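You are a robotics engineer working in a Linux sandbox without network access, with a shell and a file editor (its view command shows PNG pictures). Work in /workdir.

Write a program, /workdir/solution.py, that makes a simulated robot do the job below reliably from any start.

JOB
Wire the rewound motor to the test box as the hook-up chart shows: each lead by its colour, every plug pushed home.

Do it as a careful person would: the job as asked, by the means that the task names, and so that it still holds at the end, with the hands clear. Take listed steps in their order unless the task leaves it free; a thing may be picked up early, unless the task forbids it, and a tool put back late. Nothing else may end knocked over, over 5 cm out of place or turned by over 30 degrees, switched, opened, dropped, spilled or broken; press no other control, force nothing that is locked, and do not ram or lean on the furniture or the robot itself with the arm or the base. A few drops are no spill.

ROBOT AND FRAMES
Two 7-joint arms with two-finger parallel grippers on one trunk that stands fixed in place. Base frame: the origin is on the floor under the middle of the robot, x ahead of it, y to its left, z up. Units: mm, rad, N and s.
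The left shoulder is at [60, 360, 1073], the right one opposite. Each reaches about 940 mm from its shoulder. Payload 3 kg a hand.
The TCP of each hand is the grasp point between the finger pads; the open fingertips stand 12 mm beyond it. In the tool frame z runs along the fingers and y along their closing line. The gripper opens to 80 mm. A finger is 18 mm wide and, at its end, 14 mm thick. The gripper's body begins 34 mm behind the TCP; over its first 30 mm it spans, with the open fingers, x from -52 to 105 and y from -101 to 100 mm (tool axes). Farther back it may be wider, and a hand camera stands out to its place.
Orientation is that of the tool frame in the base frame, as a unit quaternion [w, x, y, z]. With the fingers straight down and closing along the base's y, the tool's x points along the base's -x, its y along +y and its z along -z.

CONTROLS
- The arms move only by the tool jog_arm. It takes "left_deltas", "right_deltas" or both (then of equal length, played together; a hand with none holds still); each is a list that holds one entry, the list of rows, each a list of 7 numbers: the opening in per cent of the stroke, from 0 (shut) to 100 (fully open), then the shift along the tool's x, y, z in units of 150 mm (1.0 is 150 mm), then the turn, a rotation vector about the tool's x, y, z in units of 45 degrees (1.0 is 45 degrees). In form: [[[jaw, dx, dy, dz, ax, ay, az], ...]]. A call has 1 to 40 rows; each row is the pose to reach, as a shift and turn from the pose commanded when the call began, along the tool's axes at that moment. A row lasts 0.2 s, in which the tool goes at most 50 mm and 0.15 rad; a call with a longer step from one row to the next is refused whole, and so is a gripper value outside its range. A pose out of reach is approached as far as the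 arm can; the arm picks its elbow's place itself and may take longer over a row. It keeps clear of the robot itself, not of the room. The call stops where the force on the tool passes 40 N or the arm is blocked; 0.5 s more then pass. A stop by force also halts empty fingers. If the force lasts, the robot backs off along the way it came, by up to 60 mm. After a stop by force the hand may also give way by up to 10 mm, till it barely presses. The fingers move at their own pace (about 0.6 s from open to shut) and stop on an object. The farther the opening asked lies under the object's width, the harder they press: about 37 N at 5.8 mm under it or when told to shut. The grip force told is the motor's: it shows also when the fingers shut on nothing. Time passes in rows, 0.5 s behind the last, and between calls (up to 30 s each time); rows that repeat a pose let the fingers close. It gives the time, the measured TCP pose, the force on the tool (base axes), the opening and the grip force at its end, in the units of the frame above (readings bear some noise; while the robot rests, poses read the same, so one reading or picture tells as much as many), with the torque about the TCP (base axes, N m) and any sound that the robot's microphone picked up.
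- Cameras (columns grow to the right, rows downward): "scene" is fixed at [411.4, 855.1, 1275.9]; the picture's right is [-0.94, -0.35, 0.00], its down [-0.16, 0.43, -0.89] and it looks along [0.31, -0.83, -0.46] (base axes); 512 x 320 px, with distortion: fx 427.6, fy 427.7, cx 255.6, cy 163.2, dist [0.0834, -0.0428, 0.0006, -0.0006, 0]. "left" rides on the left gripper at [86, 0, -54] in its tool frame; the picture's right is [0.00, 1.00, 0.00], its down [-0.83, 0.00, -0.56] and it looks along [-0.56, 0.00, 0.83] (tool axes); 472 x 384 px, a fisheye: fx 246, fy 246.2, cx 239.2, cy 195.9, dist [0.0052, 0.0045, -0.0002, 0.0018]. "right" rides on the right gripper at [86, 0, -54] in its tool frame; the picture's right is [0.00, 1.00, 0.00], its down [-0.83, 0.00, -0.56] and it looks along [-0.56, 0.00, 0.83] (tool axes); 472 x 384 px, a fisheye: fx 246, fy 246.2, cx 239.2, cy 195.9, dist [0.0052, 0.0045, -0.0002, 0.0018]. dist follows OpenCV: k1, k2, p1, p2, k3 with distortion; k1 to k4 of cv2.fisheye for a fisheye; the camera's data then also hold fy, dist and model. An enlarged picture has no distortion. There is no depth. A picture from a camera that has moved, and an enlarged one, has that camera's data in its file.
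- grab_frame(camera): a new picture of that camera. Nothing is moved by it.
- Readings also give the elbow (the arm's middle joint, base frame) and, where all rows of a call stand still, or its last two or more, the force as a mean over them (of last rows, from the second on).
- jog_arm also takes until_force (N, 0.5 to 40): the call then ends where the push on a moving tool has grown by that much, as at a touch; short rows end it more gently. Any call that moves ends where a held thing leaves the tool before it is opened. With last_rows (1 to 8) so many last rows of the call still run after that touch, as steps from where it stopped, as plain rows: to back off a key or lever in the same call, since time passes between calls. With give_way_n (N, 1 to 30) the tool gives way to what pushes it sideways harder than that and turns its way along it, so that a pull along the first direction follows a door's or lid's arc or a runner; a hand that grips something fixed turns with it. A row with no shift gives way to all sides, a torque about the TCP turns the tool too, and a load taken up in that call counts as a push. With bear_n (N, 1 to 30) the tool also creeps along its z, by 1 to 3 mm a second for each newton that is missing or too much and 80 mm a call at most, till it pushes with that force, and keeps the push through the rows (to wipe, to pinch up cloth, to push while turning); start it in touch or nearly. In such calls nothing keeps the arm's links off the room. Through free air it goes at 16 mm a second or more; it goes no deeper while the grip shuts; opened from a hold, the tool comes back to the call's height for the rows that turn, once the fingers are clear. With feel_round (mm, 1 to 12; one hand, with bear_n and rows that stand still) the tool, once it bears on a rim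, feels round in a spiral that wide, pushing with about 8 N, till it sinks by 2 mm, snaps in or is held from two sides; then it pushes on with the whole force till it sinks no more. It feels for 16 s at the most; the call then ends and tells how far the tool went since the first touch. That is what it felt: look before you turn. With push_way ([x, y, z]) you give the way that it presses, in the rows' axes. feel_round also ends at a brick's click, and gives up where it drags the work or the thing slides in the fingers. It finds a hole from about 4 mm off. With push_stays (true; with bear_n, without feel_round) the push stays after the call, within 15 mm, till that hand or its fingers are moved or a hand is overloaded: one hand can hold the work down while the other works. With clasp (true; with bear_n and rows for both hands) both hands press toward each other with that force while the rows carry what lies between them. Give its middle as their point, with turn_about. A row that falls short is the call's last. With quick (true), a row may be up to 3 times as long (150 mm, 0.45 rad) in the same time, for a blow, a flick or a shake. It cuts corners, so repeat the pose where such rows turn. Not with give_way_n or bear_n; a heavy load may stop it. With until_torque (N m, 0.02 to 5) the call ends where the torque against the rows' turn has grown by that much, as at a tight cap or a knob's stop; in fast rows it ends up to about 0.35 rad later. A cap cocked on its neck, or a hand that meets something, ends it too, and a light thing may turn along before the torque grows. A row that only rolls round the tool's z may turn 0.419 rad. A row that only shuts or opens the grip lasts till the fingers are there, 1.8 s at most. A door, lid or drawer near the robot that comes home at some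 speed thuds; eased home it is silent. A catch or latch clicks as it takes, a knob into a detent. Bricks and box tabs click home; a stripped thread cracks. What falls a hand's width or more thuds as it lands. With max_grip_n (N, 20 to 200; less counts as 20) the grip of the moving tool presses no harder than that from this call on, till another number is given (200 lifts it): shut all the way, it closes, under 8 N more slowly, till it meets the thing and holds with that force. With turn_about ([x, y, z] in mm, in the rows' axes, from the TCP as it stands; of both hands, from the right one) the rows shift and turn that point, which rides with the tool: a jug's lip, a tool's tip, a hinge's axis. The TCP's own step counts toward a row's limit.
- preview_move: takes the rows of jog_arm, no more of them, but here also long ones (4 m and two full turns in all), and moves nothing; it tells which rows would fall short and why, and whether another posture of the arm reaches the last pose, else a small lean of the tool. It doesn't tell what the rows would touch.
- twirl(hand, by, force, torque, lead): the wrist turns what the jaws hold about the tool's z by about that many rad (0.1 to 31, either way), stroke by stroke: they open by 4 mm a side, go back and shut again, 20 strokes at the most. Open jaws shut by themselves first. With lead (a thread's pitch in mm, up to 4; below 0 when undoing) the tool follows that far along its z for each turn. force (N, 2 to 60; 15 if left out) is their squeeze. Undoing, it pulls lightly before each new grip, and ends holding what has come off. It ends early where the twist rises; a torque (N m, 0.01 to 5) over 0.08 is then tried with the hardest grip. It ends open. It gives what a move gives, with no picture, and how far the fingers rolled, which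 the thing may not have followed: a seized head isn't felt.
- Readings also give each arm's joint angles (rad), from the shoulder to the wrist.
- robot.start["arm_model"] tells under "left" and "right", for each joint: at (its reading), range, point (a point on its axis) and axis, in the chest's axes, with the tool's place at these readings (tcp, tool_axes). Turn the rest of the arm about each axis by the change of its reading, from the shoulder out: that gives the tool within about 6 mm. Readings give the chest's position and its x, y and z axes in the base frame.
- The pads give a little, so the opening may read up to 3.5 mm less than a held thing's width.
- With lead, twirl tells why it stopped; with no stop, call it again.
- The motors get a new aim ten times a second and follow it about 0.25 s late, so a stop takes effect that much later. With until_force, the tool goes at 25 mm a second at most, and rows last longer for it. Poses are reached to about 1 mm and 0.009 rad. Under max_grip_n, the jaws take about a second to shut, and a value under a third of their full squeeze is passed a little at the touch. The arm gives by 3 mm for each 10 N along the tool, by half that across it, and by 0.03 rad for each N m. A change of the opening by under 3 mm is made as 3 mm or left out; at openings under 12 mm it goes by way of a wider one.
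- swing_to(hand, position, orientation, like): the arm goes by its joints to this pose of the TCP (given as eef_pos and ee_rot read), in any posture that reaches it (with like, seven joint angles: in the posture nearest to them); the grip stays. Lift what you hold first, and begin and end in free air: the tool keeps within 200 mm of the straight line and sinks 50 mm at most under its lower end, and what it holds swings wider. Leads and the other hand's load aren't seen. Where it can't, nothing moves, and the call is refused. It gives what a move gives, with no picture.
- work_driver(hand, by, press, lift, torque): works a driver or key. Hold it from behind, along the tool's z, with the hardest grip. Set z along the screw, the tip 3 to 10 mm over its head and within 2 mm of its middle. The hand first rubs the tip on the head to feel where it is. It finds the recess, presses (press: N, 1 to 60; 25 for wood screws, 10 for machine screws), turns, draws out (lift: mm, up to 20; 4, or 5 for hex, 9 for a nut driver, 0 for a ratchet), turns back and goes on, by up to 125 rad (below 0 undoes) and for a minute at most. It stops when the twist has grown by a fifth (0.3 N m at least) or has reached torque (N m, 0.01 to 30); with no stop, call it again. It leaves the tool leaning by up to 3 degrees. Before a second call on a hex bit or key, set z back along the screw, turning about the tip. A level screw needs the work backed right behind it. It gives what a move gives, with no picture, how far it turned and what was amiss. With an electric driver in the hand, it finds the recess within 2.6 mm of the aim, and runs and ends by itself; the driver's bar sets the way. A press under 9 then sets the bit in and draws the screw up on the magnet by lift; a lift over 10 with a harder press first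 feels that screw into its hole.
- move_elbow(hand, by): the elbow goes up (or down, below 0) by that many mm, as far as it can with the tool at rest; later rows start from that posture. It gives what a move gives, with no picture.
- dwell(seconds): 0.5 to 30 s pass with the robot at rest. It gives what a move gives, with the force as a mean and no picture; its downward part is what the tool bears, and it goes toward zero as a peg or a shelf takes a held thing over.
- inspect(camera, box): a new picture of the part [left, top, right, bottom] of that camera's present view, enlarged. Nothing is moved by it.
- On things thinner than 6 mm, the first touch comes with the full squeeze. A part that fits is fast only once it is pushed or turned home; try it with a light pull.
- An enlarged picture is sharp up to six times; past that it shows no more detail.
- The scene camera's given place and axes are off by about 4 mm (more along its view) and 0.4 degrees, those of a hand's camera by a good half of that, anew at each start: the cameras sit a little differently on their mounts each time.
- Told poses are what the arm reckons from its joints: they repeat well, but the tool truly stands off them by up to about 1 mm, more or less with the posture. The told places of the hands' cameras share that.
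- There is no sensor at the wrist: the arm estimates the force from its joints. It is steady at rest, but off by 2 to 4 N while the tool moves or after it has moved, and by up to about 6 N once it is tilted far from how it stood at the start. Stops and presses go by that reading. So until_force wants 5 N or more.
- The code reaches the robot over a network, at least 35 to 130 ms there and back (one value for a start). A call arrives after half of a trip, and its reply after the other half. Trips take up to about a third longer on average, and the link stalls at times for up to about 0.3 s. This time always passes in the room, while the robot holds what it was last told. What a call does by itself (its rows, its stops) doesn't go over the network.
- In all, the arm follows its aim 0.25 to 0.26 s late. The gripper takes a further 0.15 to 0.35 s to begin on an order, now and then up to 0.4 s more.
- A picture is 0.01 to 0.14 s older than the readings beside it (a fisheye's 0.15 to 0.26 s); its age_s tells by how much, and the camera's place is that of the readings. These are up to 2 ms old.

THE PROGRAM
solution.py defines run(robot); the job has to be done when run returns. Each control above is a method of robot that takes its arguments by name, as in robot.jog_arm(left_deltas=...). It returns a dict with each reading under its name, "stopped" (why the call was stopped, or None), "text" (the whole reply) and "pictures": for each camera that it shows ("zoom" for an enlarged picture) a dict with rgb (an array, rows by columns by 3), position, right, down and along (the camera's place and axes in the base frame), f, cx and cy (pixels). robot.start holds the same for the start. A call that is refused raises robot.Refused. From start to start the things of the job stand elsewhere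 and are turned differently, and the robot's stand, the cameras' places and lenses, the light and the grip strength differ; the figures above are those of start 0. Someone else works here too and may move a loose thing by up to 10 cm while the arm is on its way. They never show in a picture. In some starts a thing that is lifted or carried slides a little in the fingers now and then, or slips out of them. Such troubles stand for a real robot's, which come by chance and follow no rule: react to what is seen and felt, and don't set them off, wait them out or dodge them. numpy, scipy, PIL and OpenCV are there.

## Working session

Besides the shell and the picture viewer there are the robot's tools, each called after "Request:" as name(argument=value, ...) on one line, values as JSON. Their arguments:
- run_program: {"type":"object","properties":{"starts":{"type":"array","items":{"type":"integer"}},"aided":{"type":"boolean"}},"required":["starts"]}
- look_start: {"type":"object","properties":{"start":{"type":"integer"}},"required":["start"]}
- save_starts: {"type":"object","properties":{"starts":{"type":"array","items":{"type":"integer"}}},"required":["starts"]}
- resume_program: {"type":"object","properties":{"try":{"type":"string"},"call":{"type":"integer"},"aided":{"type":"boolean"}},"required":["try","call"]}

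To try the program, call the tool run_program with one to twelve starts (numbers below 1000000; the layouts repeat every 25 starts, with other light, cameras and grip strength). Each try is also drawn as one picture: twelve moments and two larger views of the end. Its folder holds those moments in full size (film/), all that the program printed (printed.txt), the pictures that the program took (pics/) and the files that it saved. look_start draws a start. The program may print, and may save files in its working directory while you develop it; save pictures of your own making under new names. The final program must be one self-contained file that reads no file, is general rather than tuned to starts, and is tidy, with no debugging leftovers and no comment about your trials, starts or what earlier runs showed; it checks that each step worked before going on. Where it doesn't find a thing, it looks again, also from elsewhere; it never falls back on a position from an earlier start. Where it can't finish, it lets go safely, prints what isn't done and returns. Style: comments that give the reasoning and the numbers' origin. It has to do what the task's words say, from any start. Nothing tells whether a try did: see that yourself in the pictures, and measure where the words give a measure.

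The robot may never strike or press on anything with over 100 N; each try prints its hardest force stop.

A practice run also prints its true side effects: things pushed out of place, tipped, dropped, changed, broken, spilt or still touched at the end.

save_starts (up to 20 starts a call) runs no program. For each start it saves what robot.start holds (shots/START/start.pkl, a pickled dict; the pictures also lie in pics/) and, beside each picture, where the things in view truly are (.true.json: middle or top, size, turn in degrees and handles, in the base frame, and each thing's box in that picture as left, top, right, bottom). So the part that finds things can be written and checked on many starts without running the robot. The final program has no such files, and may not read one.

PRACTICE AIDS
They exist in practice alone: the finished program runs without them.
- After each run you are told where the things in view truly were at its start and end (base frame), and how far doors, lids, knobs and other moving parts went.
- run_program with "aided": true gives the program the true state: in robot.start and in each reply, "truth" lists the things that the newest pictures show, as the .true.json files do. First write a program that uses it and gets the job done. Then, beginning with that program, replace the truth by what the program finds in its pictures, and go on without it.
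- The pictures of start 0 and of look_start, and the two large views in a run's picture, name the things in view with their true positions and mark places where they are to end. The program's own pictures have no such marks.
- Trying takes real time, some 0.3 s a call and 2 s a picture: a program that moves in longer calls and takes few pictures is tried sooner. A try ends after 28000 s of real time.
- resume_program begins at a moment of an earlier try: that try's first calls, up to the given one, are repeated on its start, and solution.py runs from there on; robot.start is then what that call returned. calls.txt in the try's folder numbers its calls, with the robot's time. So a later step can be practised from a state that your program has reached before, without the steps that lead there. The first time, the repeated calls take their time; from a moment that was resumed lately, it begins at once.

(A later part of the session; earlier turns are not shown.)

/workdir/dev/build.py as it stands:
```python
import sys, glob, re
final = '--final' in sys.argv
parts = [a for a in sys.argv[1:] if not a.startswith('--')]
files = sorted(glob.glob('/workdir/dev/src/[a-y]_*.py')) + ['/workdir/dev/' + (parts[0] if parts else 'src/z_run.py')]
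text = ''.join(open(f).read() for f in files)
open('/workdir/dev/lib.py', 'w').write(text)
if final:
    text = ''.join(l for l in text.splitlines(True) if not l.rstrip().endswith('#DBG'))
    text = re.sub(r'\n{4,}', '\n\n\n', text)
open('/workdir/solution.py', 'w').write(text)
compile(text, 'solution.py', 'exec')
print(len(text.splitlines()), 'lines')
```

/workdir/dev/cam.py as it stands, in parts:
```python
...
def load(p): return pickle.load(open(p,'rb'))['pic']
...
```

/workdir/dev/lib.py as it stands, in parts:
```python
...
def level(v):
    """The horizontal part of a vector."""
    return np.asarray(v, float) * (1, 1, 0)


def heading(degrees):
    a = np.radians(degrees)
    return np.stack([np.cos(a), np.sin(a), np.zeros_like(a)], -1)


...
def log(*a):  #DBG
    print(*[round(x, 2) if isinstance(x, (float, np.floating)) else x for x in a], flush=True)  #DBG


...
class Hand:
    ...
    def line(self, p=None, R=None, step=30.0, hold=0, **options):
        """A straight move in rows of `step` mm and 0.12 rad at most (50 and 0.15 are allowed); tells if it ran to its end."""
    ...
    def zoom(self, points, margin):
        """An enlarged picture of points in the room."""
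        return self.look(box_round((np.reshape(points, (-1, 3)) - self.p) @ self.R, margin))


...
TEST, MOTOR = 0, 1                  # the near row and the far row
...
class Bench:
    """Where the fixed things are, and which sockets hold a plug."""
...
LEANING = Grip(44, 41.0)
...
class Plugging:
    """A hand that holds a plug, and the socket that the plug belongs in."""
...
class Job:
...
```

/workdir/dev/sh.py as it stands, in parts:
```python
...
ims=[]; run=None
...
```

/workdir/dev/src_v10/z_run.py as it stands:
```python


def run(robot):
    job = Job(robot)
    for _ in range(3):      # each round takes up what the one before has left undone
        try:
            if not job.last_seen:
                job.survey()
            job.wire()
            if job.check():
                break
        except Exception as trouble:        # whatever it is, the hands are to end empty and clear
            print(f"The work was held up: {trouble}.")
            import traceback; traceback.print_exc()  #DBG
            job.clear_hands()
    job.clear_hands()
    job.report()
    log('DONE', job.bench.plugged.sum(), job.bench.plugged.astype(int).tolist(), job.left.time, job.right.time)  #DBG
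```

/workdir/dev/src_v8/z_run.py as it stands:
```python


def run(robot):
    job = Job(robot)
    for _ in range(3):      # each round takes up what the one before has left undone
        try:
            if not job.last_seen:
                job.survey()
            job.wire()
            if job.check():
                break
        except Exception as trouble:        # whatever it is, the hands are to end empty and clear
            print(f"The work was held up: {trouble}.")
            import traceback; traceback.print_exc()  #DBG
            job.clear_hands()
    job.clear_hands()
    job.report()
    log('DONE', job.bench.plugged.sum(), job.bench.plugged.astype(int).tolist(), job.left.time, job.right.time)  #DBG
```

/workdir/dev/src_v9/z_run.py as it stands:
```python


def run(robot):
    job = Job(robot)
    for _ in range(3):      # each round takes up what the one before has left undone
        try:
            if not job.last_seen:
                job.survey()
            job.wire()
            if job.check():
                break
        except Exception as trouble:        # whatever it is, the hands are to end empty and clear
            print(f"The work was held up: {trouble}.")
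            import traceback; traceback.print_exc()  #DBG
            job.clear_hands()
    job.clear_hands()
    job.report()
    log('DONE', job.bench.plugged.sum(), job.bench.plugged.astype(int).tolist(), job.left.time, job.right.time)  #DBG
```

```bash
cd /workdir/dev && cat sh.py; cat > t41.py <<'E'
import sys,glob,pickle,numpy as np,cv2
# first picture after the given step heading, offset k
def find(run,head):
    d=glob.glob(f'/workdir/runs/{run}*')[0]; n=0
    for l in open(d+'/printed.txt'):
        l=l.strip()
        if l.startswith('picture'): n=int(l.split()[1])
        if l.startswith('===== '+head): on=True; break
    return d,n
head=sys.argv[1]; ks=[int(k) for k in sys.argv[2].split(',')]; cols=int(sys.argv[3]); S=int(sys.argv[4]); ims=[]
for run in sys.argv[5:]:
    d,n=find(run,head)
    for k in ks:
        f=glob.glob(f'{d}/**/v{n+k:03d}.pkl',recursive=True)[0]
        im=cv2.resize(np.array(pickle.load(open(f,'rb'))['pic']['rgb'],np.uint8),(S,S),interpolation=cv2.INTER_AREA)[...,::-1].copy()
        cv2.putText(im,run[-3:]+f':{n+k}',(2,14),0,0.5,(255,0,255),1); ims.append(im)
while len(ims)%cols: ims.append(0*ims[0])
cv2.imwrite('m1.png',np.vstack([np.hstack(ims[i:i+cols]) for i in range(0,len(ims),cols)]))
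E
python3 t41.py "red 1" 7 4 260 065_start176 065_start186 065_start209 065_start179 063_start154 063_start175 063_start177 063_start178 063_start180 063_start181 063_start185 064_start182
```

```text
from dv import *
import sys
ims=[]; run=None
for a in sys.argv[3:]:
    if '_' in a: run=a; continue
    n=int(a); im=top(V(run,n).rgb); cv2.putText(im,str(n),(8,34),0,1.1,(255,0,255),2); ims.append(im)
sheet(ims,int(sys.argv[1]),float(sys.argv[2]))
```

View /workdir/dev/m1.png

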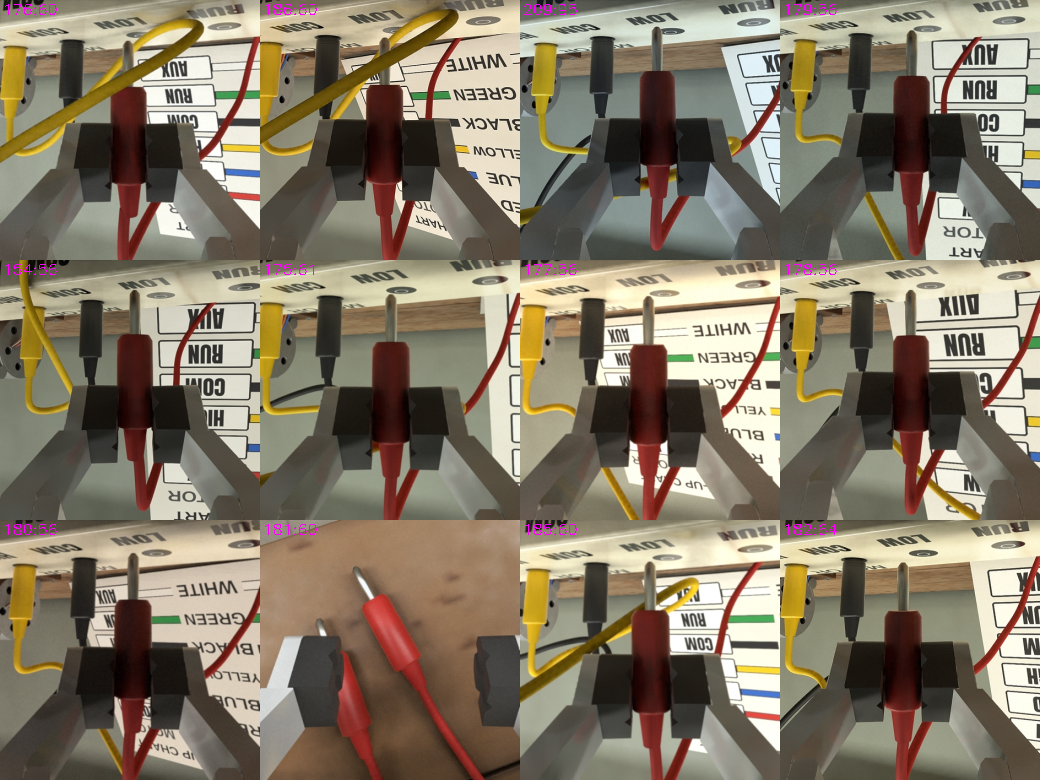

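```bash
cd /workdir/runs && ls 065_start176/film | head -20; for r in 065_start176 065_start186 065_start209 065_start179 063_start175 063_start177 063_start185 063_start154; do echo $r; grep -E "rest <yellow|ready.*yellow|pick.*yellow" $r/printed.txt | sed 's/  */ /g' | cut -c1-110; grep -A2 "===== red 1" $r/printed.txt | sed -n 2p; tail -1 $r/printed.txt | awk '{print $NF}'; done
```

```text
00_0s.png
01_41s.png
02_102s.png
03_154s.png
04_220s.png
05_305s.png
06_475s.png
07_660s.png
08_815s.png
09_953s.png
10_1174s.png
11_1331s.png
065_start176
 pick left <yellow [717.3 80.9 724.8] yaw -103 dip -0 s 0.88> <grip -90 skew 0 open 26>
 pick right <yellow [ 697.9 -111.2 764.8] yaw -62 dip -0 s 0.95> <grip 44 skew 0 open 26>
 rest <yellow [742.5 48.3 724.8] yaw 128 dip -0 s 1.00> way 108.0 lean 15.0
 ready left (<yellow [724.9 78. 724.8] yaw 115 dip -0 s 0.87>, <grip -90 skew 0 open 26>)
 pick left <yellow [725.2 77.1 724.8] yaw 115 dip -0 s 0.86> <grip -90 skew 0 open 26>
   picture 54 left t 487.4
1331.0
065_start186
 pick left <yellow [707.6 108.6 724.8] yaw -89 dip -0 s 0.88> <grip -90 skew 0 open 26>
 pick right <yellow [699.9 -95. 764.8] yaw -77 dip -0 s 0.94> <grip 44 skew 0 open 26>
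 rest <yellow [743.4 98.1 724.8] yaw 128 dip -0 s 1.00> way 108.0 lean 15.0
 ready left (<yellow [725.2 127. 724.8] yaw 116 dip -0 s 0.87>, <grip -90 skew 0 open 26>)
 pick left <yellow [724.7 126. 724.8] yaw 116 dip -0 s 0.85> <grip -90 skew 0 open 26>
   picture 54 left t 486.6
1340.7
065_start209
 pick left <yellow [776.4 146.7 724.7] yaw -90 dip -0 s 0.89> <grip -90 skew 0 open 26>
 pick right <yellow [ 686.1 -101. 764.7] yaw -126 dip -0 s 0.95> <grip 44 skew 30 open 38>
 rest <yellow [769.4 104.9 724.7] yaw 120 dip -0 s 1.00> way 100.0 lean 25.0
 pick left <yellow [800.2 104.8 724.7] yaw 121 dip -0 s 0.87> <grip 90 skew 0 open 21>
 pick left <yellow [800.3 104.5 724.7] yaw 121 dip -0 s 0.89> <grip 115 skew 0 open 21>
 pick left <yellow [800.2 104.6 724.7] yaw 121 dip -0 s 0.88> <grip -115 skew 0 open 21>
 ready left (<yellow [719.6 92.1 724.7] yaw 120 dip -0 s 0.88>, <grip -90 skew 0 open 26>)
 pick left <yellow [720. 91.8 724.7] yaw 120 dip -0 s 0.87> <grip -90 skew 0 open 26>
   picture 89 left t 736.2
1591.9
065_start179
 pick left <yellow [716.9 248.7 724.3] yaw -74 dip -0 s 0.91> <grip 44 skew 0 open 26>
 rest <yellow [753.5 202.9 724.3] yaw 124 dip -0 s 1.00> way 104.0 lean 0.0
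 ready left (<yellow [762.2 218.3 724.3] yaw 124 dip -0 s 0.88>, <grip -90 skew 15 open 31>)
 pick left <yellow [762. 218.4 724.3] yaw 124 dip -0 s 0.88> <grip -90 skew 15 open 31>
   picture 50 left t 424.5
1278.3
063_start175
 pick left <yellow [698.6 223.8 724.8] yaw -98 dip -0 s 0.89> <grip 44 skew 0 open 26>
 rest <yellow [726.4 156.2 724.8] yaw 120 dip -0 s 1.00> way 100.0 low 14.0
 pick left <yellow [780.1 115.5 724.8] yaw 116 dip -0 s 0.77> <grip -90 skew -30 open 38>
 ready left (<yellow [673.2 153.4 724.8] yaw 121 dip -0 s 0.91>, <grip -90 skew 0 open 26>)
 pick left <yellow [673.4 153.1 724.8] yaw 121 dip -0 s 0.90> <grip -90 skew 0 open 26>
   picture 55 left t 491.8
1298.7
063_start177
 pick left <yellow [650.2 261.3 724.6] yaw -85 dip -0 s 0.94> <grip 44 skew 0 open 26>
 rest <yellow [692.4 195.9 724.6] yaw 128 dip -0 s 1.00> way 108.0 low 14.0
 ready left (<yellow [711.8 197.6 724.6] yaw 137 dip -0 s 0.87>, <grip -90 skew 0 open 26>)
 pick left <yellow [711.9 197.5 724.6] yaw 137 dip -0 s 0.91> <grip -90 skew 0 open 26>
   picture 50 left t 435.9
1322.9
063_start185
 pick left <yellow [672.5 55.1 735.6] yaw -120 dip -0 s 0.83> <grip 44 skew 0 open 26>
 rest <yellow [722.1 55.4 724.2] yaw 120 dip -0 s 1.00> way 100.0 low 14.0
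 pick left <yellow [767.5 31.7 724.2] yaw 119 dip -0 s 0.79> <grip 90 skew 0 open 26>
 ready right (<yellow [667. 41.7 735.5] yaw 122 dip 0 s 0.81>, <grip -90 skew 0 open 26>)
 pick right <yellow [668.6 41.7 735.1] yaw 120 dip 0 s 0.86> <grip -90 skew 0 open 26>
   picture 54 left t 479.5
1319.9
063_start154
 pick left <yellow [720.1 249.1 724.2] yaw -74 dip -0 s 0.88> <grip 44 skew 0 open 26>
 rest <yellow [754. 198.3 724.2] yaw 124 dip -0 s 1.00> way 104.0 low 14.0
 ready left (<yellow [737.5 234.2 724.2] yaw 114 dip -0 s 0.86>, <grip -90 skew 15 open 31>)
 pick left <yellow [737.5 233.8 724.2] yaw 115 dip -0 s 0.86> <grip -90 skew 15 open 31>
   picture 50 left t 439.6
1264.5
```

```bash
cd /workdir/runs && for r in 065_start186 065_start209 065_start179 063_start175 063_start177 063_start185 063_start154; do echo $r $(ls $r/film); done; python3 -c "
import cv2; im=cv2.imread('065_start176/film/06_475s.png'); print(im.shape)"; cd ../dev; python3 sh.py 4 0.55 065_start176 54 55 065_start186 54 55 065_start209 89 90 065_start179 50 51 063_start175 55 56 063_start185 54 55
```

```text
065_start186 00_0s.png 01_45s.png 02_92s.png 03_154s.png 04_219s.png 05_315s.png 06_443s.png 07_611s.png 08_803s.png 09_991s.png 10_1164s.png 11_1341s.png
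065_start209 00_0s.png 01_49s.png 02_87s.png 03_157s.png 04_252s.png 05_361s.png 06_558s.png 07_723s.png 08_900s.png 09_1123s.png 10_1311s.png 11_1592s.png
065_start179 00_0s.png 01_36s.png 02_95s.png 03_136s.png 04_192s.png 05_298s.png 06_416s.png 07_646s.png 08_761s.png 09_898s.png 10_1107s.png 11_1278s.png
063_start175 00_0s.png 01_45s.png 02_100s.png 03_143s.png 04_208s.png 05_294s.png 06_462s.png 07_639s.png 08_790s.png 09_922s.png 10_1138s.png 11_1299s.png
063_start177 00_0s.png 01_39s.png 02_96s.png 03_141s.png 04_207s.png 05_295s.png 06_465s.png 07_643s.png 08_795s.png 09_932s.png 10_1147s.png 11_1323s.png
063_start185 00_0s.png 01_36s.png 02_93s.png 03_135s.png 04_199s.png 05_315s.png 06_448s.png 07_695s.png 08_816s.png 09_954s.png 10_1179s.png 11_1320s.png
063_start154 00_0s.png 01_45s.png 02_89s.png 03_152s.png 04_212s.png 05_294s.png 06_414s.png 07_571s.png 08_742s.png 09_929s.png 10_1086s.png 11_1264s.png
(400, 640, 3)
```

View /workdir/dev/m1.png

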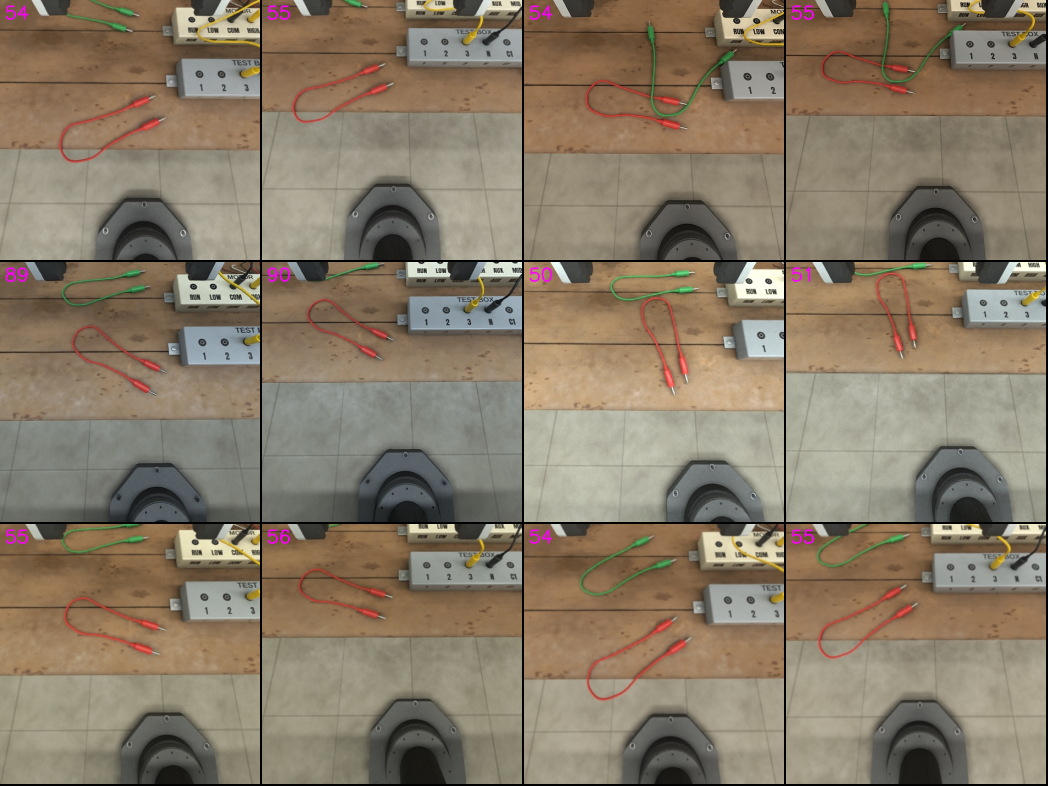

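```bash
cd /workdir/runs && ls 065_start176 | grep -v pkl; grep -n -B1 -A3 "yellow 0 True" 065_start186/printed.txt | cut -c1-150; grep -n "touch 7" 065_start186/printed.txt; grep -n "ready" 065_start186/printed.txt | head -2; awk 'NR>=150 && NR<=185' 065_start186/calls.txt | cut -c1-110
```

```text
calls.txt
film
film.png
pics
printed.txt
solution.py
109-   ready left (<yellow [725.2 127.  724.8] yaw 116 dip -0 s 0.87>, <grip -90 skew 0 open 26>)
110:===== yellow 0 True
111-   picture 36 left t 308.1
112-   picture 37 left t 309.7
113-search yellow [725.23 127.05 724.8 ] [<yellow [724.7 126.  724.8] yaw 116 dip -0 s 0.85>]
5:touch 758.8 seen [698.9  -98.56 763.17]
61:   ready right (<black [ 763.5 -299.7  724.8] yaw -135 dip -0 s 0.81>, <grip -90 skew 0 open 26>)
109:   ready left (<yellow [725.2 127.  724.8] yaw 116 dip -0 s 0.87>, <grip -90 skew 0 open 26>)
150 284.5 s jog_arm
151 286.9 s jog_arm
152 293.1 s jog_arm
153 295.4 s swing_to
154 297.5 s swing_to
155 299.4 s swing_to
156 301.6 s jog_arm
157 301.6 s inspect
158 303.2 s jog_arm
159 303.2 s inspect
160 306.9 s swing_to
161 308.1 s jog_arm
162 308.1 s inspect
163 309.7 s jog_arm
164 309.8 s inspect
165 313.1 s swing_to
166 315.0 s swing_to
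167 316.8 s swing_to
168 318.8 s swing_to
169 320.5 s swing_to
170 322.1 s jog_arm
171 322.1 s inspect
172 324.6 s jog_arm
173 324.6 s inspect
174 325.7 s jog_arm
175 327.9 s jog_arm
176 329.4 s jog_arm
177 334.8 s jog_arm
178 336.6 s swing_to
179 338.3 s swing_to
180 340.4 s swing_to
181 342.3 s swing_to
182 343.0 s jog_arm
183 343.1 s inspect
184 343.9 s jog_arm
185 344.6 s jog_arm
```

```bash
cd /workdir/dev && cat src/c_bench.py | sed -n 1,150p
```

```text
# ---------------------------------------------------------------- the bench

PITCH, ROW_GAP = 40.0, 115.0        # between sockets, and between the two rows of six
SOCKET_RADIUS = 7.0                 # the dark collar round each hole
BOX_HEIGHT = 40.0
TEST, MOTOR = 0, 1                  # the near row and the far row
# Sockets in the bench's own axes, [row, column]; columns count from the robot's left.
SOCKETS = np.array([[[ROW_GAP * row, PITCH * (2.5 - column), 0] for column in range(6)] for row in (TEST, MOTOR)])


def brightness(rgb):
    """Log brightness: its differences do not depend on the exposure."""
    return np.log(rgb.astype(np.float32).mean(-1) + 8)


def find_sockets(view, z):
    """Finds the grid of twelve dark discs near height z. Gives its origin, its yaw and how well it fits."""
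    plane = grid(450, 950, -400, 300, z, 1.0)       # all of the bench where both arms could work
    image = view.sample(brightness(view.rgb), plane)
    r = norm(np.mgrid[-12:13, -12:13].T)
    disc = np.clip(r - SOCKET_RADIUS + 0.5, 0, 1).astype(np.float32)
    match = np.pad(cv2.matchTemplate(image, disc, cv2.TM_CCOEFF_NORMED), 12)
    slack = cv2.dilate(match, np.ones((3, 3)))
    best = (-1,)
    for yaw in range(-12, 13, 2):
        for scale in np.arange(0.86, 1.15, 0.02):       # the grid looks larger if it is higher than z
            offsets = np.rint(scale * SOCKETS.reshape(-1, 3) @ turn(Z, yaw).T)[:, :2].astype(int)
            total = sum(np.roll(slack, -o, (0, 1)) for o in offsets) / 12
            if total.max() > best[0]:
                best = total.max(), offsets + np.unravel_index(total.argmax(), total.shape)
    seen, fits = [], []
    for i, j in np.clip(best[1], 4, np.array(match.shape) - 5):
        patch = match[i - 4:i + 5, j - 4:j + 5]
        peak = np.maximum(patch - 0.8 * patch.max(), 1e-6)
        seen.append(plane[i, j] + [*(np.array(ndimage.center_of_mass(peak)) - 4), 0])
        fits.append(patch.max())
    # As complex numbers, seen = origin + factor * model; the factor holds both yaw and scale.
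    model, seen = (np.reshape(a, (-1, 3)) @ (1, 1j, 0) for a in (SOCKETS, seen))
    factor, origin = np.linalg.lstsq(np.column_stack([model, np.ones(12)]), seen, rcond=None)[0]
    log("grid", best[0], min(fits), abs(factor), np.abs(origin + factor * model - seen).max())  #DBG
    origin = view.eye + (np.array([origin.real, origin.imag, z]) - view.eye) / abs(factor)
    return origin, np.degrees(np.angle(factor)), min(fits)


def emptiness(view, socket):
    """Near 1 if a socket's collar is seen whole, 0.5 at most if a plug hides its far side."""
    away = np.degrees(np.arctan2(*(socket - view.eye)[1::-1]))
    arcs = heading(away + np.add.outer([0, 180], np.linspace(-40, 40, 9)))
    centres = socket + grid(-7, 7.1, -7, 7.1, 0, 1.0).reshape(-1, 1, 1, 3)
    # The box's top is light in every channel and the collar dark in every one; a coloured lead passes for neither.
    outer, inner = (view.sample(brightness(channel(view.rgb, -1, keepdims=True)), centres + (SOCKET_RADIUS + way) * arcs)
                    for channel, way in ((np.min, 1.7), (np.max, -1.7)))
    # The collar is less than half as bright as the box's top, which makes a step of 0.8.
    return np.clip((outer - inner) / 0.8, -1, 1).mean(2).min(1).max()


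def box_distance(points, low, high):
    d = np.maximum(np.subtract(low, points), np.subtract(points, high))
    return norm(np.maximum(d, 0)) + np.minimum(d.max(-1), 0)


class Bench:
    """Where the fixed things are, and which sockets hold a plug."""

    # Corners in the bench's axes (origin: the middle of the test row, on the box's top).
    BOXES = [((ROW_GAP * row - 38, -128, -40), (ROW_GAP * row + 30, 128, 0)) for row in (TEST, MOTOR)]
    TABS = [((ROW_GAP * row - 21, -152, -40), (ROW_GAP * row + 13, 152, -33)) for row in (TEST, MOTOR)]
    # The motor is bolted down behind its terminal box, its thin wires run in between.
    MOTOR_PARTS = [((210, -260, -40), (310, -140, -20)), ((208, -240, -40), (312, -155, 80)),
                   ((250, -300, -40), (270, -155, 35)), ((140, -170, -40), (270, -10, 0))]

    def __init__(self, origin, yaw):
        self.origin, self.R = origin, turn(Z, yaw)
        self.table = origin[2] - BOX_HEIGHT
        self.plugged, self.leads = np.zeros((2, 6), bool), {}
        self.map = grid(*(origin[0] + np.array([-260, 460])), *(origin[1] + np.array([-700, 700])), self.table, 4.0)
        self.chart = np.full(self.map.shape[:2], 999, np.float32)       # distance to the chart's foot
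        self.chart_foot = origin + (ROW_GAP + 160, 0, -BOX_HEIGHT)      # till it is seen: somewhere behind the boxes
        self.solids = [origin + block(*zip(low, high)) @ self.R.T for low, high in self.BOXES + self.MOTOR_PARTS[:3]]

    def socket(self, row, column):
        return self.origin + self.R @ SOCKETS[row, column]

    def local(self, points):
        return (points - self.origin) @ self.R

    def cell(self, image, points):
        """Values of an image laid out like self.map, under points."""
        ij = np.clip((points[..., :2] - self.map[0, 0, :2]) / 4.0, 0, np.array(image.shape) - 1)
        return sample(image, ij[..., ::-1])

    def floor(self, points):
        """Height of the table or the box under points."""
        flat = level(self.local(points)) - 10 * Z
        on_box = np.min([box_distance(flat, *box) for box in self.BOXES], 0) < 0
        return self.table + BOX_HEIGHT * on_box

    def to_seated(self, points, skip=None):
        """Distance from points to the nearest plug that sits in a socket; it stands 40 mm high."""
        b, d = self.local(points), 999.0
        for row, column in np.argwhere(self.plugged):
            if (row, column) != skip:
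                off = b - SOCKETS[row, column]
                d = np.minimum(d, np.hypot(norm(off[..., :2]), np.maximum(off[..., 2] - 40, 0)) - 6)
        return d

    def clearance(self, points, skip=None):
        """Distance from points to the nearest fixed thing above the table, or to a seated plug."""
        d = np.min([box_distance(self.local(points), *box) for box in self.BOXES + self.TABS + self.MOTOR_PARTS], 0)
        # The chart leans back by more than one in five.
        chart = self.cell(self.chart, points - 0.2 * (points[..., 2:] - self.table) * X)
        return np.minimum(np.minimum(d, chart), self.to_seated(points, skip))

    def note_leads(self, views):
        """Brings the map of where each lead lies up to date, as far as the pictures reach."""
        points = self.map + 4 * Z
        shown = np.min([view.sample(np.ones(view.rgb.shape[:2], np.float32), points) for view in views], 0) > 0.99
        for colour in COLOURS:
            there = np.min([view.sample(cv2.dilate(view.likeness(colour), np.ones((3, 3))), points) for view in views], 0) > 0.6
            self.leads[colour] = np.where(shown, there, self.leads.get(colour, False))

    def free_room(self, points, colour):
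        """Distance from points on the table to the leads of other colours."""
        taken = np.any([there for other, there in self.leads.items() if other != colour], 0)
        return self.cell(4 * ndimage.distance_transform_edt(~taken).astype(np.float32), points)

    def find_chart(self, views):
        """Marks the large white thing behind the boxes, and all that lies behind it, as taken."""
        taken = np.zeros(self.chart.shape, np.uint8)
        for view in views:
            white = (self.local(self.map)[..., 0] > ROW_GAP + 30) & (view.sample(view.likeness("white"), self.map) > 0.5)
            # Closing fills the print in, opening takes the white lead out.
            white = ndimage.binary_opening(ndimage.binary_closing(white, np.ones((3, 3))), np.ones((6, 6)))
            labels, count = ndimage.label(white)
            for label in range(1, count + 1):
                if (labels == label).sum() > 300:       # cells of 4 mm: more than 70 mm square
                    taken[labels == label] = 1
        if taken.any():
            cv2.fillConvexPoly(taken, cv2.convexHull(cv2.findNonZero(taken)), 1)
            x, y, _ = self.map[taken > 0].T
            self.chart_foot = np.array([x.min(), y.mean(), self.table])
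            self.chart = 4 * ndimage.distance_transform_edt(np.maximum.accumulate(taken, 0) == 0).astype(np.float32) - 6
```

```bash
cd /workdir/runs && grep -n "picture 10[23] " 066_start208/printed.txt; grep "^touch" 066_start208/printed.txt; t=$(grep "picture 102 " 066_start208/printed.txt | awk '{print $NF}'); grep -n -B2 -A8 " $t s" 066_start208/calls.txt | cut -c1-60; cd ../dev; cat dv.py | head -40; sed -n 1,85p src/e_fine.py
```

```text
279:   picture 102 left t 994.9
282:   picture 103 left t 1000.5
touch 759.0 seen [697.71 -98.02 760.84]
486-486 992.5 s inspect
487-487 993.7 s jog_arm
488:488 994.9 s jog_arm
489-489 995.1 s inspect
490-490 997.0 s jog_arm
491-491 1000.5 s jog_arm
492-492 1000.7 s inspect
493-493 1002.3 s jog_arm
494-494 1003.4 s jog_arm
495-495 1011.8 s jog_arm
496-496 1012.7 s jog_arm
from lib import *
import glob
def rd(run):
    return sorted(glob.glob(f'/workdir/runs/{run}*'))
def V(d,n):
    if not d.startswith('/'): d=rd(d)[0]
    o=pickle.load(open(f'{d}/v{n:03d}.pkl','rb')); v=View(o['pic'],o['p'],o['R'],o['width']); v.side=o['side']; bb=o.get('bench')
    if bb: v.bench=Bench(bb[0],np.degrees(np.arctan2(bb[1][1,0],bb[1][0,0]))); v.bench.plugged=bb[2]
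    v.name=f'v{n:03d}'; return v
def top(im): return np.ascontiguousarray(im[::-1,::-1])
def sheet(ims,cols,scale=1,path='/workdir/dev/m1.png'):
    ims=[np.clip(i*255,0,255).astype(np.uint8) if i.dtype!=np.uint8 else i for i in ims]
    ims=[np.dstack([i]*3) if i.ndim==2 else i for i in ims]
    ims=[cv2.resize(i,None,fx=scale,fy=scale,interpolation=cv2.INTER_AREA) for i in ims]
    h=max(i.shape[0] for i in ims)+2; w=max(i.shape[1] for i in ims)+2; rows=(len(ims)+cols-1)//cols
    out=np.zeros((rows*h,cols*w,3),np.uint8)
    for k,i in enumerate(ims): out[k//cols*h:k//cols*h+i.shape[0],k%cols*w:k%cols*w+i.shape[1]]=i
    cv2.imwrite(path,out[...,::-1])
import json
def truth(layout):
    seen={}
    for f in glob.glob(f'/workdir/shots/{layout}/pics/*.true.json'):
        for t in json.load(open(f))['things']:
            if t['name'].endswith('plug'): seen[tuple(t['centre'])]=t['name'].split()[0]
    return [(c,np.array(p)) for p,c in seen.items()]
def draw_held(v,tip,axis,scale=2):
    eye=(v.eye-v.p)@v.R; toward=unit((eye-tip)-axis*((eye-tip)@axis)); w=np.cross(axis,toward)
    im=cv2.resize(v.rgb,None,fx=scale,fy=scale,interpolation=cv2.INTER_CUBIC)
    im=(255*(im/255.)**0.7).astype(np.uint8)
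    for part,c in zip(outline((tip-eye)@axis,(eye-tip)@toward),((255,0,0),(0,255,0))):
        P=tip-part[:,:1]*axis+part[:,1:2]*w+part[:,2:3]*toward
        for u in (v.project(v.p+P@v.R.T)+0.5)*scale-0.5: cv2.circle(im,(int(round(u[0])),int(round(u[1]))),1,c,-1)
    return im


# ---------------------------------------------------------------- measuring close up

def slopes(view, blur):
    """How sharply the colour changes along the picture's rows and along its columns."""
    c = cv2.GaussianBlur(np.sqrt(view.rgb.astype(np.float32)), (0, 0), blur)
    # The root keeps one glaring edge from outvoting many faint ones.
    return [np.sqrt(blur * norm(cv2.Sobel(c, -1, dx, 1 - dx)) + 0.3) for dx in (1, 0)]


def outline(eye_along, eye_off):
    """Points (along, across, toward the eye) on a plug's sides and on its ends, as seen from an eye."""
    sides = [(s, side * r, r * r / eye_off) for side in (-1, 1) for s, r in
             [(s, 1.9) for s in np.arange(3, 15.0)] + [(s, 5.95) for s in np.arange(18, 45, 2.0)]
             + [(s, np.interp(s, (BODY_END, TAIL_END), (3.5, 2.75))) for s in np.arange(47, 56, 2.0)]]
    ends = []
    # Each end is chamfered: of its two rims, the one that looks farthest out makes the outline.
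    for way, rims, across in ((-1, ((0, 0.9), (1.2, 1.6), (2.2, 1.9)), np.linspace(-0.7, 0.7, 5)),
                              (-1, ((PIN, 5.0), (PIN + 1, 6.0)), np.outer((-1, 1), np.linspace(2.7, 4.7, 6)).ravel()),
                              (1, ((BODY_END, 5.0), (BODY_END - 1, 6.0)), np.outer((-1, 1), np.linspace(3.9, 4.8, 5)).ravel()),
                              (1, ((TAIL_END, 2.75),), (-2.5, -2.3, 2.3, 2.5))):
        for w in across:
            choices = [(s, w, m * np.sqrt(r * r - w * w)) for s, r in rims for m in (-1, 1)]
            ends.append(max(choices, key=lambda c: way * (c[0] - eye_along) / (eye_off - c[2])))
    return np.array(sides), np.array(ends)


def measure_held(views, tip, axis, doubt):
    """Fits the outline of the plug in the fingers. Tip and axis are in the tool frame, as guess and as result.

    The plug stands still in the pictures while its background changes, so their median keeps only its edges.
    `doubt` is for the shift along the plug, across the view and toward the eye (mm), and for two tilts (degrees).
    """
    view = views[-1]
    eye = (view.eye - view.p) @ view.R
    toward = unit((eye - tip) - axis * ((eye - tip) @ axis))
    across = np.cross(axis, toward)
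    parts = outline((tip - eye) @ axis, (eye - tip) @ toward)
    spread = np.array([*doubt, 0.015])      # the last is for the width, which varies as the faceted body is rolled

    def pose(t):        # it tilts about the middle of the pads' hold, 36 mm behind its tip
        middle = tip - 36 * axis + t[:, :1] * axis + t[:, 1:2] * across + t[:, 2:3] * toward
        return middle, unit(axis + np.radians(t[:, 3:4]) * toward + np.radians(t[:, 4:5]) * across)

    def edges(t, images):
        middle, a = pose(t)
        w = unit(np.cross(a, toward))
        total = 0
        for part, image in zip(parts, images):
            radial = part[:, 1:2] * w[:, None] + part[:, 2:3] * np.cross(w, a)[:, None]
            points = middle[:, None] + (36 - part[:, :1]) * a[:, None] + radial * (1 + t[:, None, 5:])
            total = total + view.sample(image, view.p + points @ view.R.T).mean(1)
        return total - np.log1p((t / spread) ** 2) @ (0.05, 0.05, 0.05, 0.2, 0.05, 0.1)

    pixel = norm(eye - tip) / view.focal[0]
    coarse, fine = (np.median([slopes(v, blur) for v in views], 0) for blur in (0.45 / pixel, 1.5))
    shifts = np.stack(np.meshgrid(*(np.linspace(-2.5, 2.5, n) for n in (21, 11, 7, 7)), 0, 0), -1).reshape(-1, 6) * spread
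    starts = []
    for t in shifts[np.argsort(-edges(shifts, coarse))[:300]]:
        if len(starts) < 6 and all(norm((t - other) / spread) > 1.5 for other in starts):
            starts.append(t)
    found = [climb(lambda t: edges(t, coarse), t, spread * 0.4, 8)[0] for t in starts]
    t, fit = max((climb(lambda t: edges(t, fine), t, spread * 0.2, 24) for t in found), key=lambda f: f[1])
    middle, a = pose(t[None])
    log("   held", t, "q", fit - float(fine[0].mean() + fine[1].mean()), "tip", middle[0] + 36 * a[0])  #DBG
    return middle[0] + 36 * a[0], a[0]


def measure_socket(view, guess):
    """The middle of the dark collar near `guess`, and how clear its edge is: over 0.5 if nothing hides it."""
    rim = heading(np.arange(0, 360, 6.0))

    def contrast(centres, image, gap):
        at = view.project(centres[:, None] + SOCKET_RADIUS * rim)
        along = np.roll(at, 1, 1) - np.roll(at, -1, 1)
        out = unit(along[..., ::-1] * (1, -1))
        out *= np.sign(np.sum(out * (at - at.mean(1, keepdims=True)), -1, keepdims=True))
        return np.tanh((sample(image, at + gap * out) - sample(image, at - gap * out)) / 40).mean(1)

    coarse, fine = (cv2.GaussianBlur(view.rgb.astype(np.float32).mean(-1), (0, 0), blur) for blur in (4.0, 1.5))
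    steps = np.arange(-11, 11.1, 1.0)
    centres = guess + np.stack(np.meshgrid(steps, steps, steps[3:-3]), -1).reshape(-1, 3)
    centre = climb(lambda c: contrast(c, coarse, 4.0), centres[contrast(centres, coarse, 6.0).argmax()], (1, 1, 1), 10)[0]
    return climb(lambda c: contrast(c, fine, 1.0), centre, (0.3, 0.3, 0.3), 20)
```

```bash
cd /workdir/dev && cat > e31.py <<'E'


def run(robot):
    job = Job(robot)
    hand = job.left
    hand.jaw = 0
    b = job.bench = job.right.bench = hand.bench = Bench(np.array([697.71, -98.02, 759.0]), 0.0)
    b.plugged[:] = [[0,0,1,1,0,0],[0,0,1,1,0,0]]
    P = Plugging(hand, MOTOR, 1, heading(161.), np.array([24.04, -0.03, 33.48]), LEANING.axis)
    R = hand.R
    mid = hand.p - 4.5 * P.side - 2.5 * Z
    def look(name):
        hand.line(level(hand.aim) + (mid[2] + 45) * Z, step=10)
        hand.line(mid + 45 * Z, hold=4)
        log(name)
        hand.zoom(P.socket, 110)
    look("start")
    robot.inspect(camera="scene", box=[150, 90, 270, 190])
    for name, a, c in (("in", (-8, 18), (0, -28)), ("front", (15, -3), (-50, 0)), ("out", (10, -18), (0, 60)), ("back", (-22, 0), (45, 0))):
        a, c = mid + (*a, 0), mid + (*c, 0)
        hand.line(a + 20 * Z); hand.line(a, step=4, until_force=8)
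        hand.line(c, step=4, until_force=10)
        hand.zoom(P.socket, 110)
        look(name)
E
python3 build.py e31.py
```

```text
1843 lines
```

Request:
resume_program(try="066_start208", call=493)

```text
start 208: the program ran to its end; ended at 1048 s after 32 calls; force stops 1, the hardest at 40 N; side effects: test red lead b is still touched; picture: runs/067_start208/film.png
truly, at the start (base frame, mm): red test lead middle [606.0, 185.0, 722.0]; red plug middle [607.0, 80.0, 726.0], turned 18.0 degrees; red plug middle [650.0, 89.0, 726.0], turned 180.0 degrees; blue test lead middle [632.0, -420.0, 723.0]; blue plug middle [635.0, -315.0, 726.0], turned 156.0 degrees; blue plug middle [677.0, -325.0, 726.0], turned 100.0 degrees; yellow test lead middle [782.0, 229.0, 724.0]; yellow plug middle [709.0, 153.0, 726.0], turned 147.0 degrees; yellow plug middle [746.0, 130.0, 726.0], turned 148.0 degrees; black test lead middle [716.0, -442.0, 723.0]; black plug middle [728.0, -338.0, 726.0], turned 151.0 degrees; black plug middle [769.0, -352.0, 726.0], turned -9.0 degrees; green test lead middle [858.0, 241.0, 724.0]; green plug middle [854.0, 137.0, 726.0], turned 10.0 degrees; green plug middle [898.0, 143.0, 726.0], turned 10.0 degrees; white test lead middle [876.0, -459.0, 723.0]
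truly, at the end (base frame, mm): red test lead middle [829.0, 39.0, 789.0]; red plug middle [764.0, 172.0, 729.0], turned 62.0 degrees; red plug middle [812.0, -40.0, 835.0], turned 151.0 degrees; blue test lead middle [628.0, -428.0, 723.0]; blue plug middle [635.0, -316.0, 726.0], turned 164.0 degrees; blue plug middle [688.0, -346.0, 726.0], turned -106.0 degrees; yellow test lead middle [789.0, -70.0, 794.0]; yellow plug middle [697.0, -80.0, 772.0], turned 81.0 degrees; yellow plug middle [812.0, -120.0, 772.0], turned -168.0 degrees; black test lead middle [788.0, -121.0, 791.0]; black plug middle [697.0, -120.0, 772.0], turned 119.0 degrees; black plug middle [812.0, -80.0, 772.0], turned 27.0 degrees; green test lead middle [754.0, 187.0, 723.0]; green plug middle [763.0, 85.0, 726.0], turned -179.0 degrees; green plug middle [788.0, 97.0, 728.0], turned -86.0 degrees; white test lead middle [876.0, -459.0, 723.0]
start
   picture 1 left t 1005.6
   picture 2 left t 1011.9
in
   picture 3 left t 1015.3
   picture 4 left t 1022.2
front
   picture 5 left t 1025.8
   picture 6 left t 1033.4
out
   picture 7 left t 1037.1
   picture 8 left t 1044.0
back
   picture 9 left t 1047.6
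```

```bash
cd /workdir/dev; python3 sh.py 5 0.5 067_start208 1 3 5 7 9 2 4 6 8; ls ../runs/067_start208/pics | grep -i zoom | head -4
```

```text
551_zoom.json
551_zoom.png
552_zoom.json
552_zoom.png
```

View /workdir/dev/m1.png

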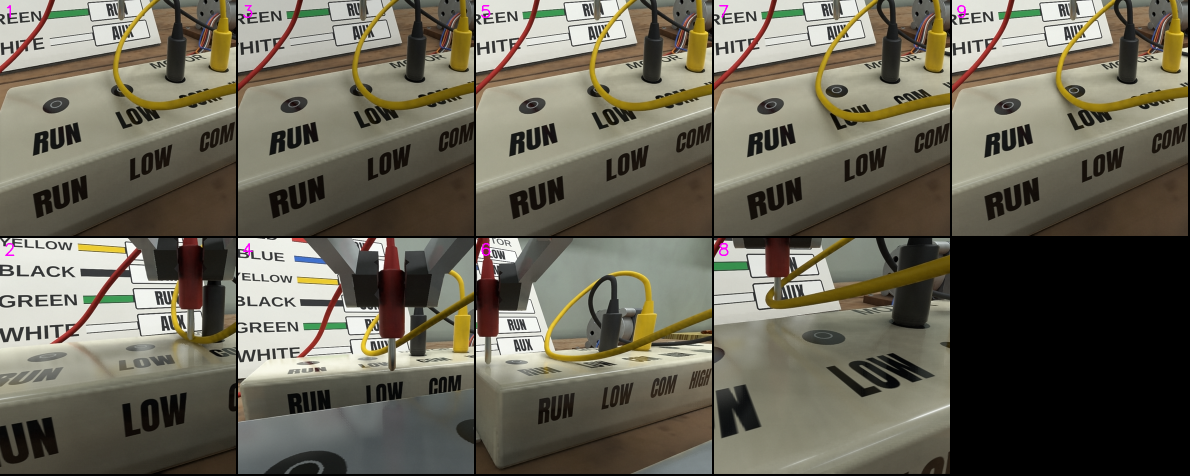

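```bash
cd /workdir/dev; python3 sh.py 4 0.5 066_start208 171 172 173 174 175 176 177 178; grep -l "gripped [12]\.[0-9]" ../runs/0[4-6]*/printed.txt
```

```text
../runs/063_start177/printed.txt
../runs/064_start186/printed.txt
../runs/066_start202/printed.txt
../runs/066_start208/printed.txt
```

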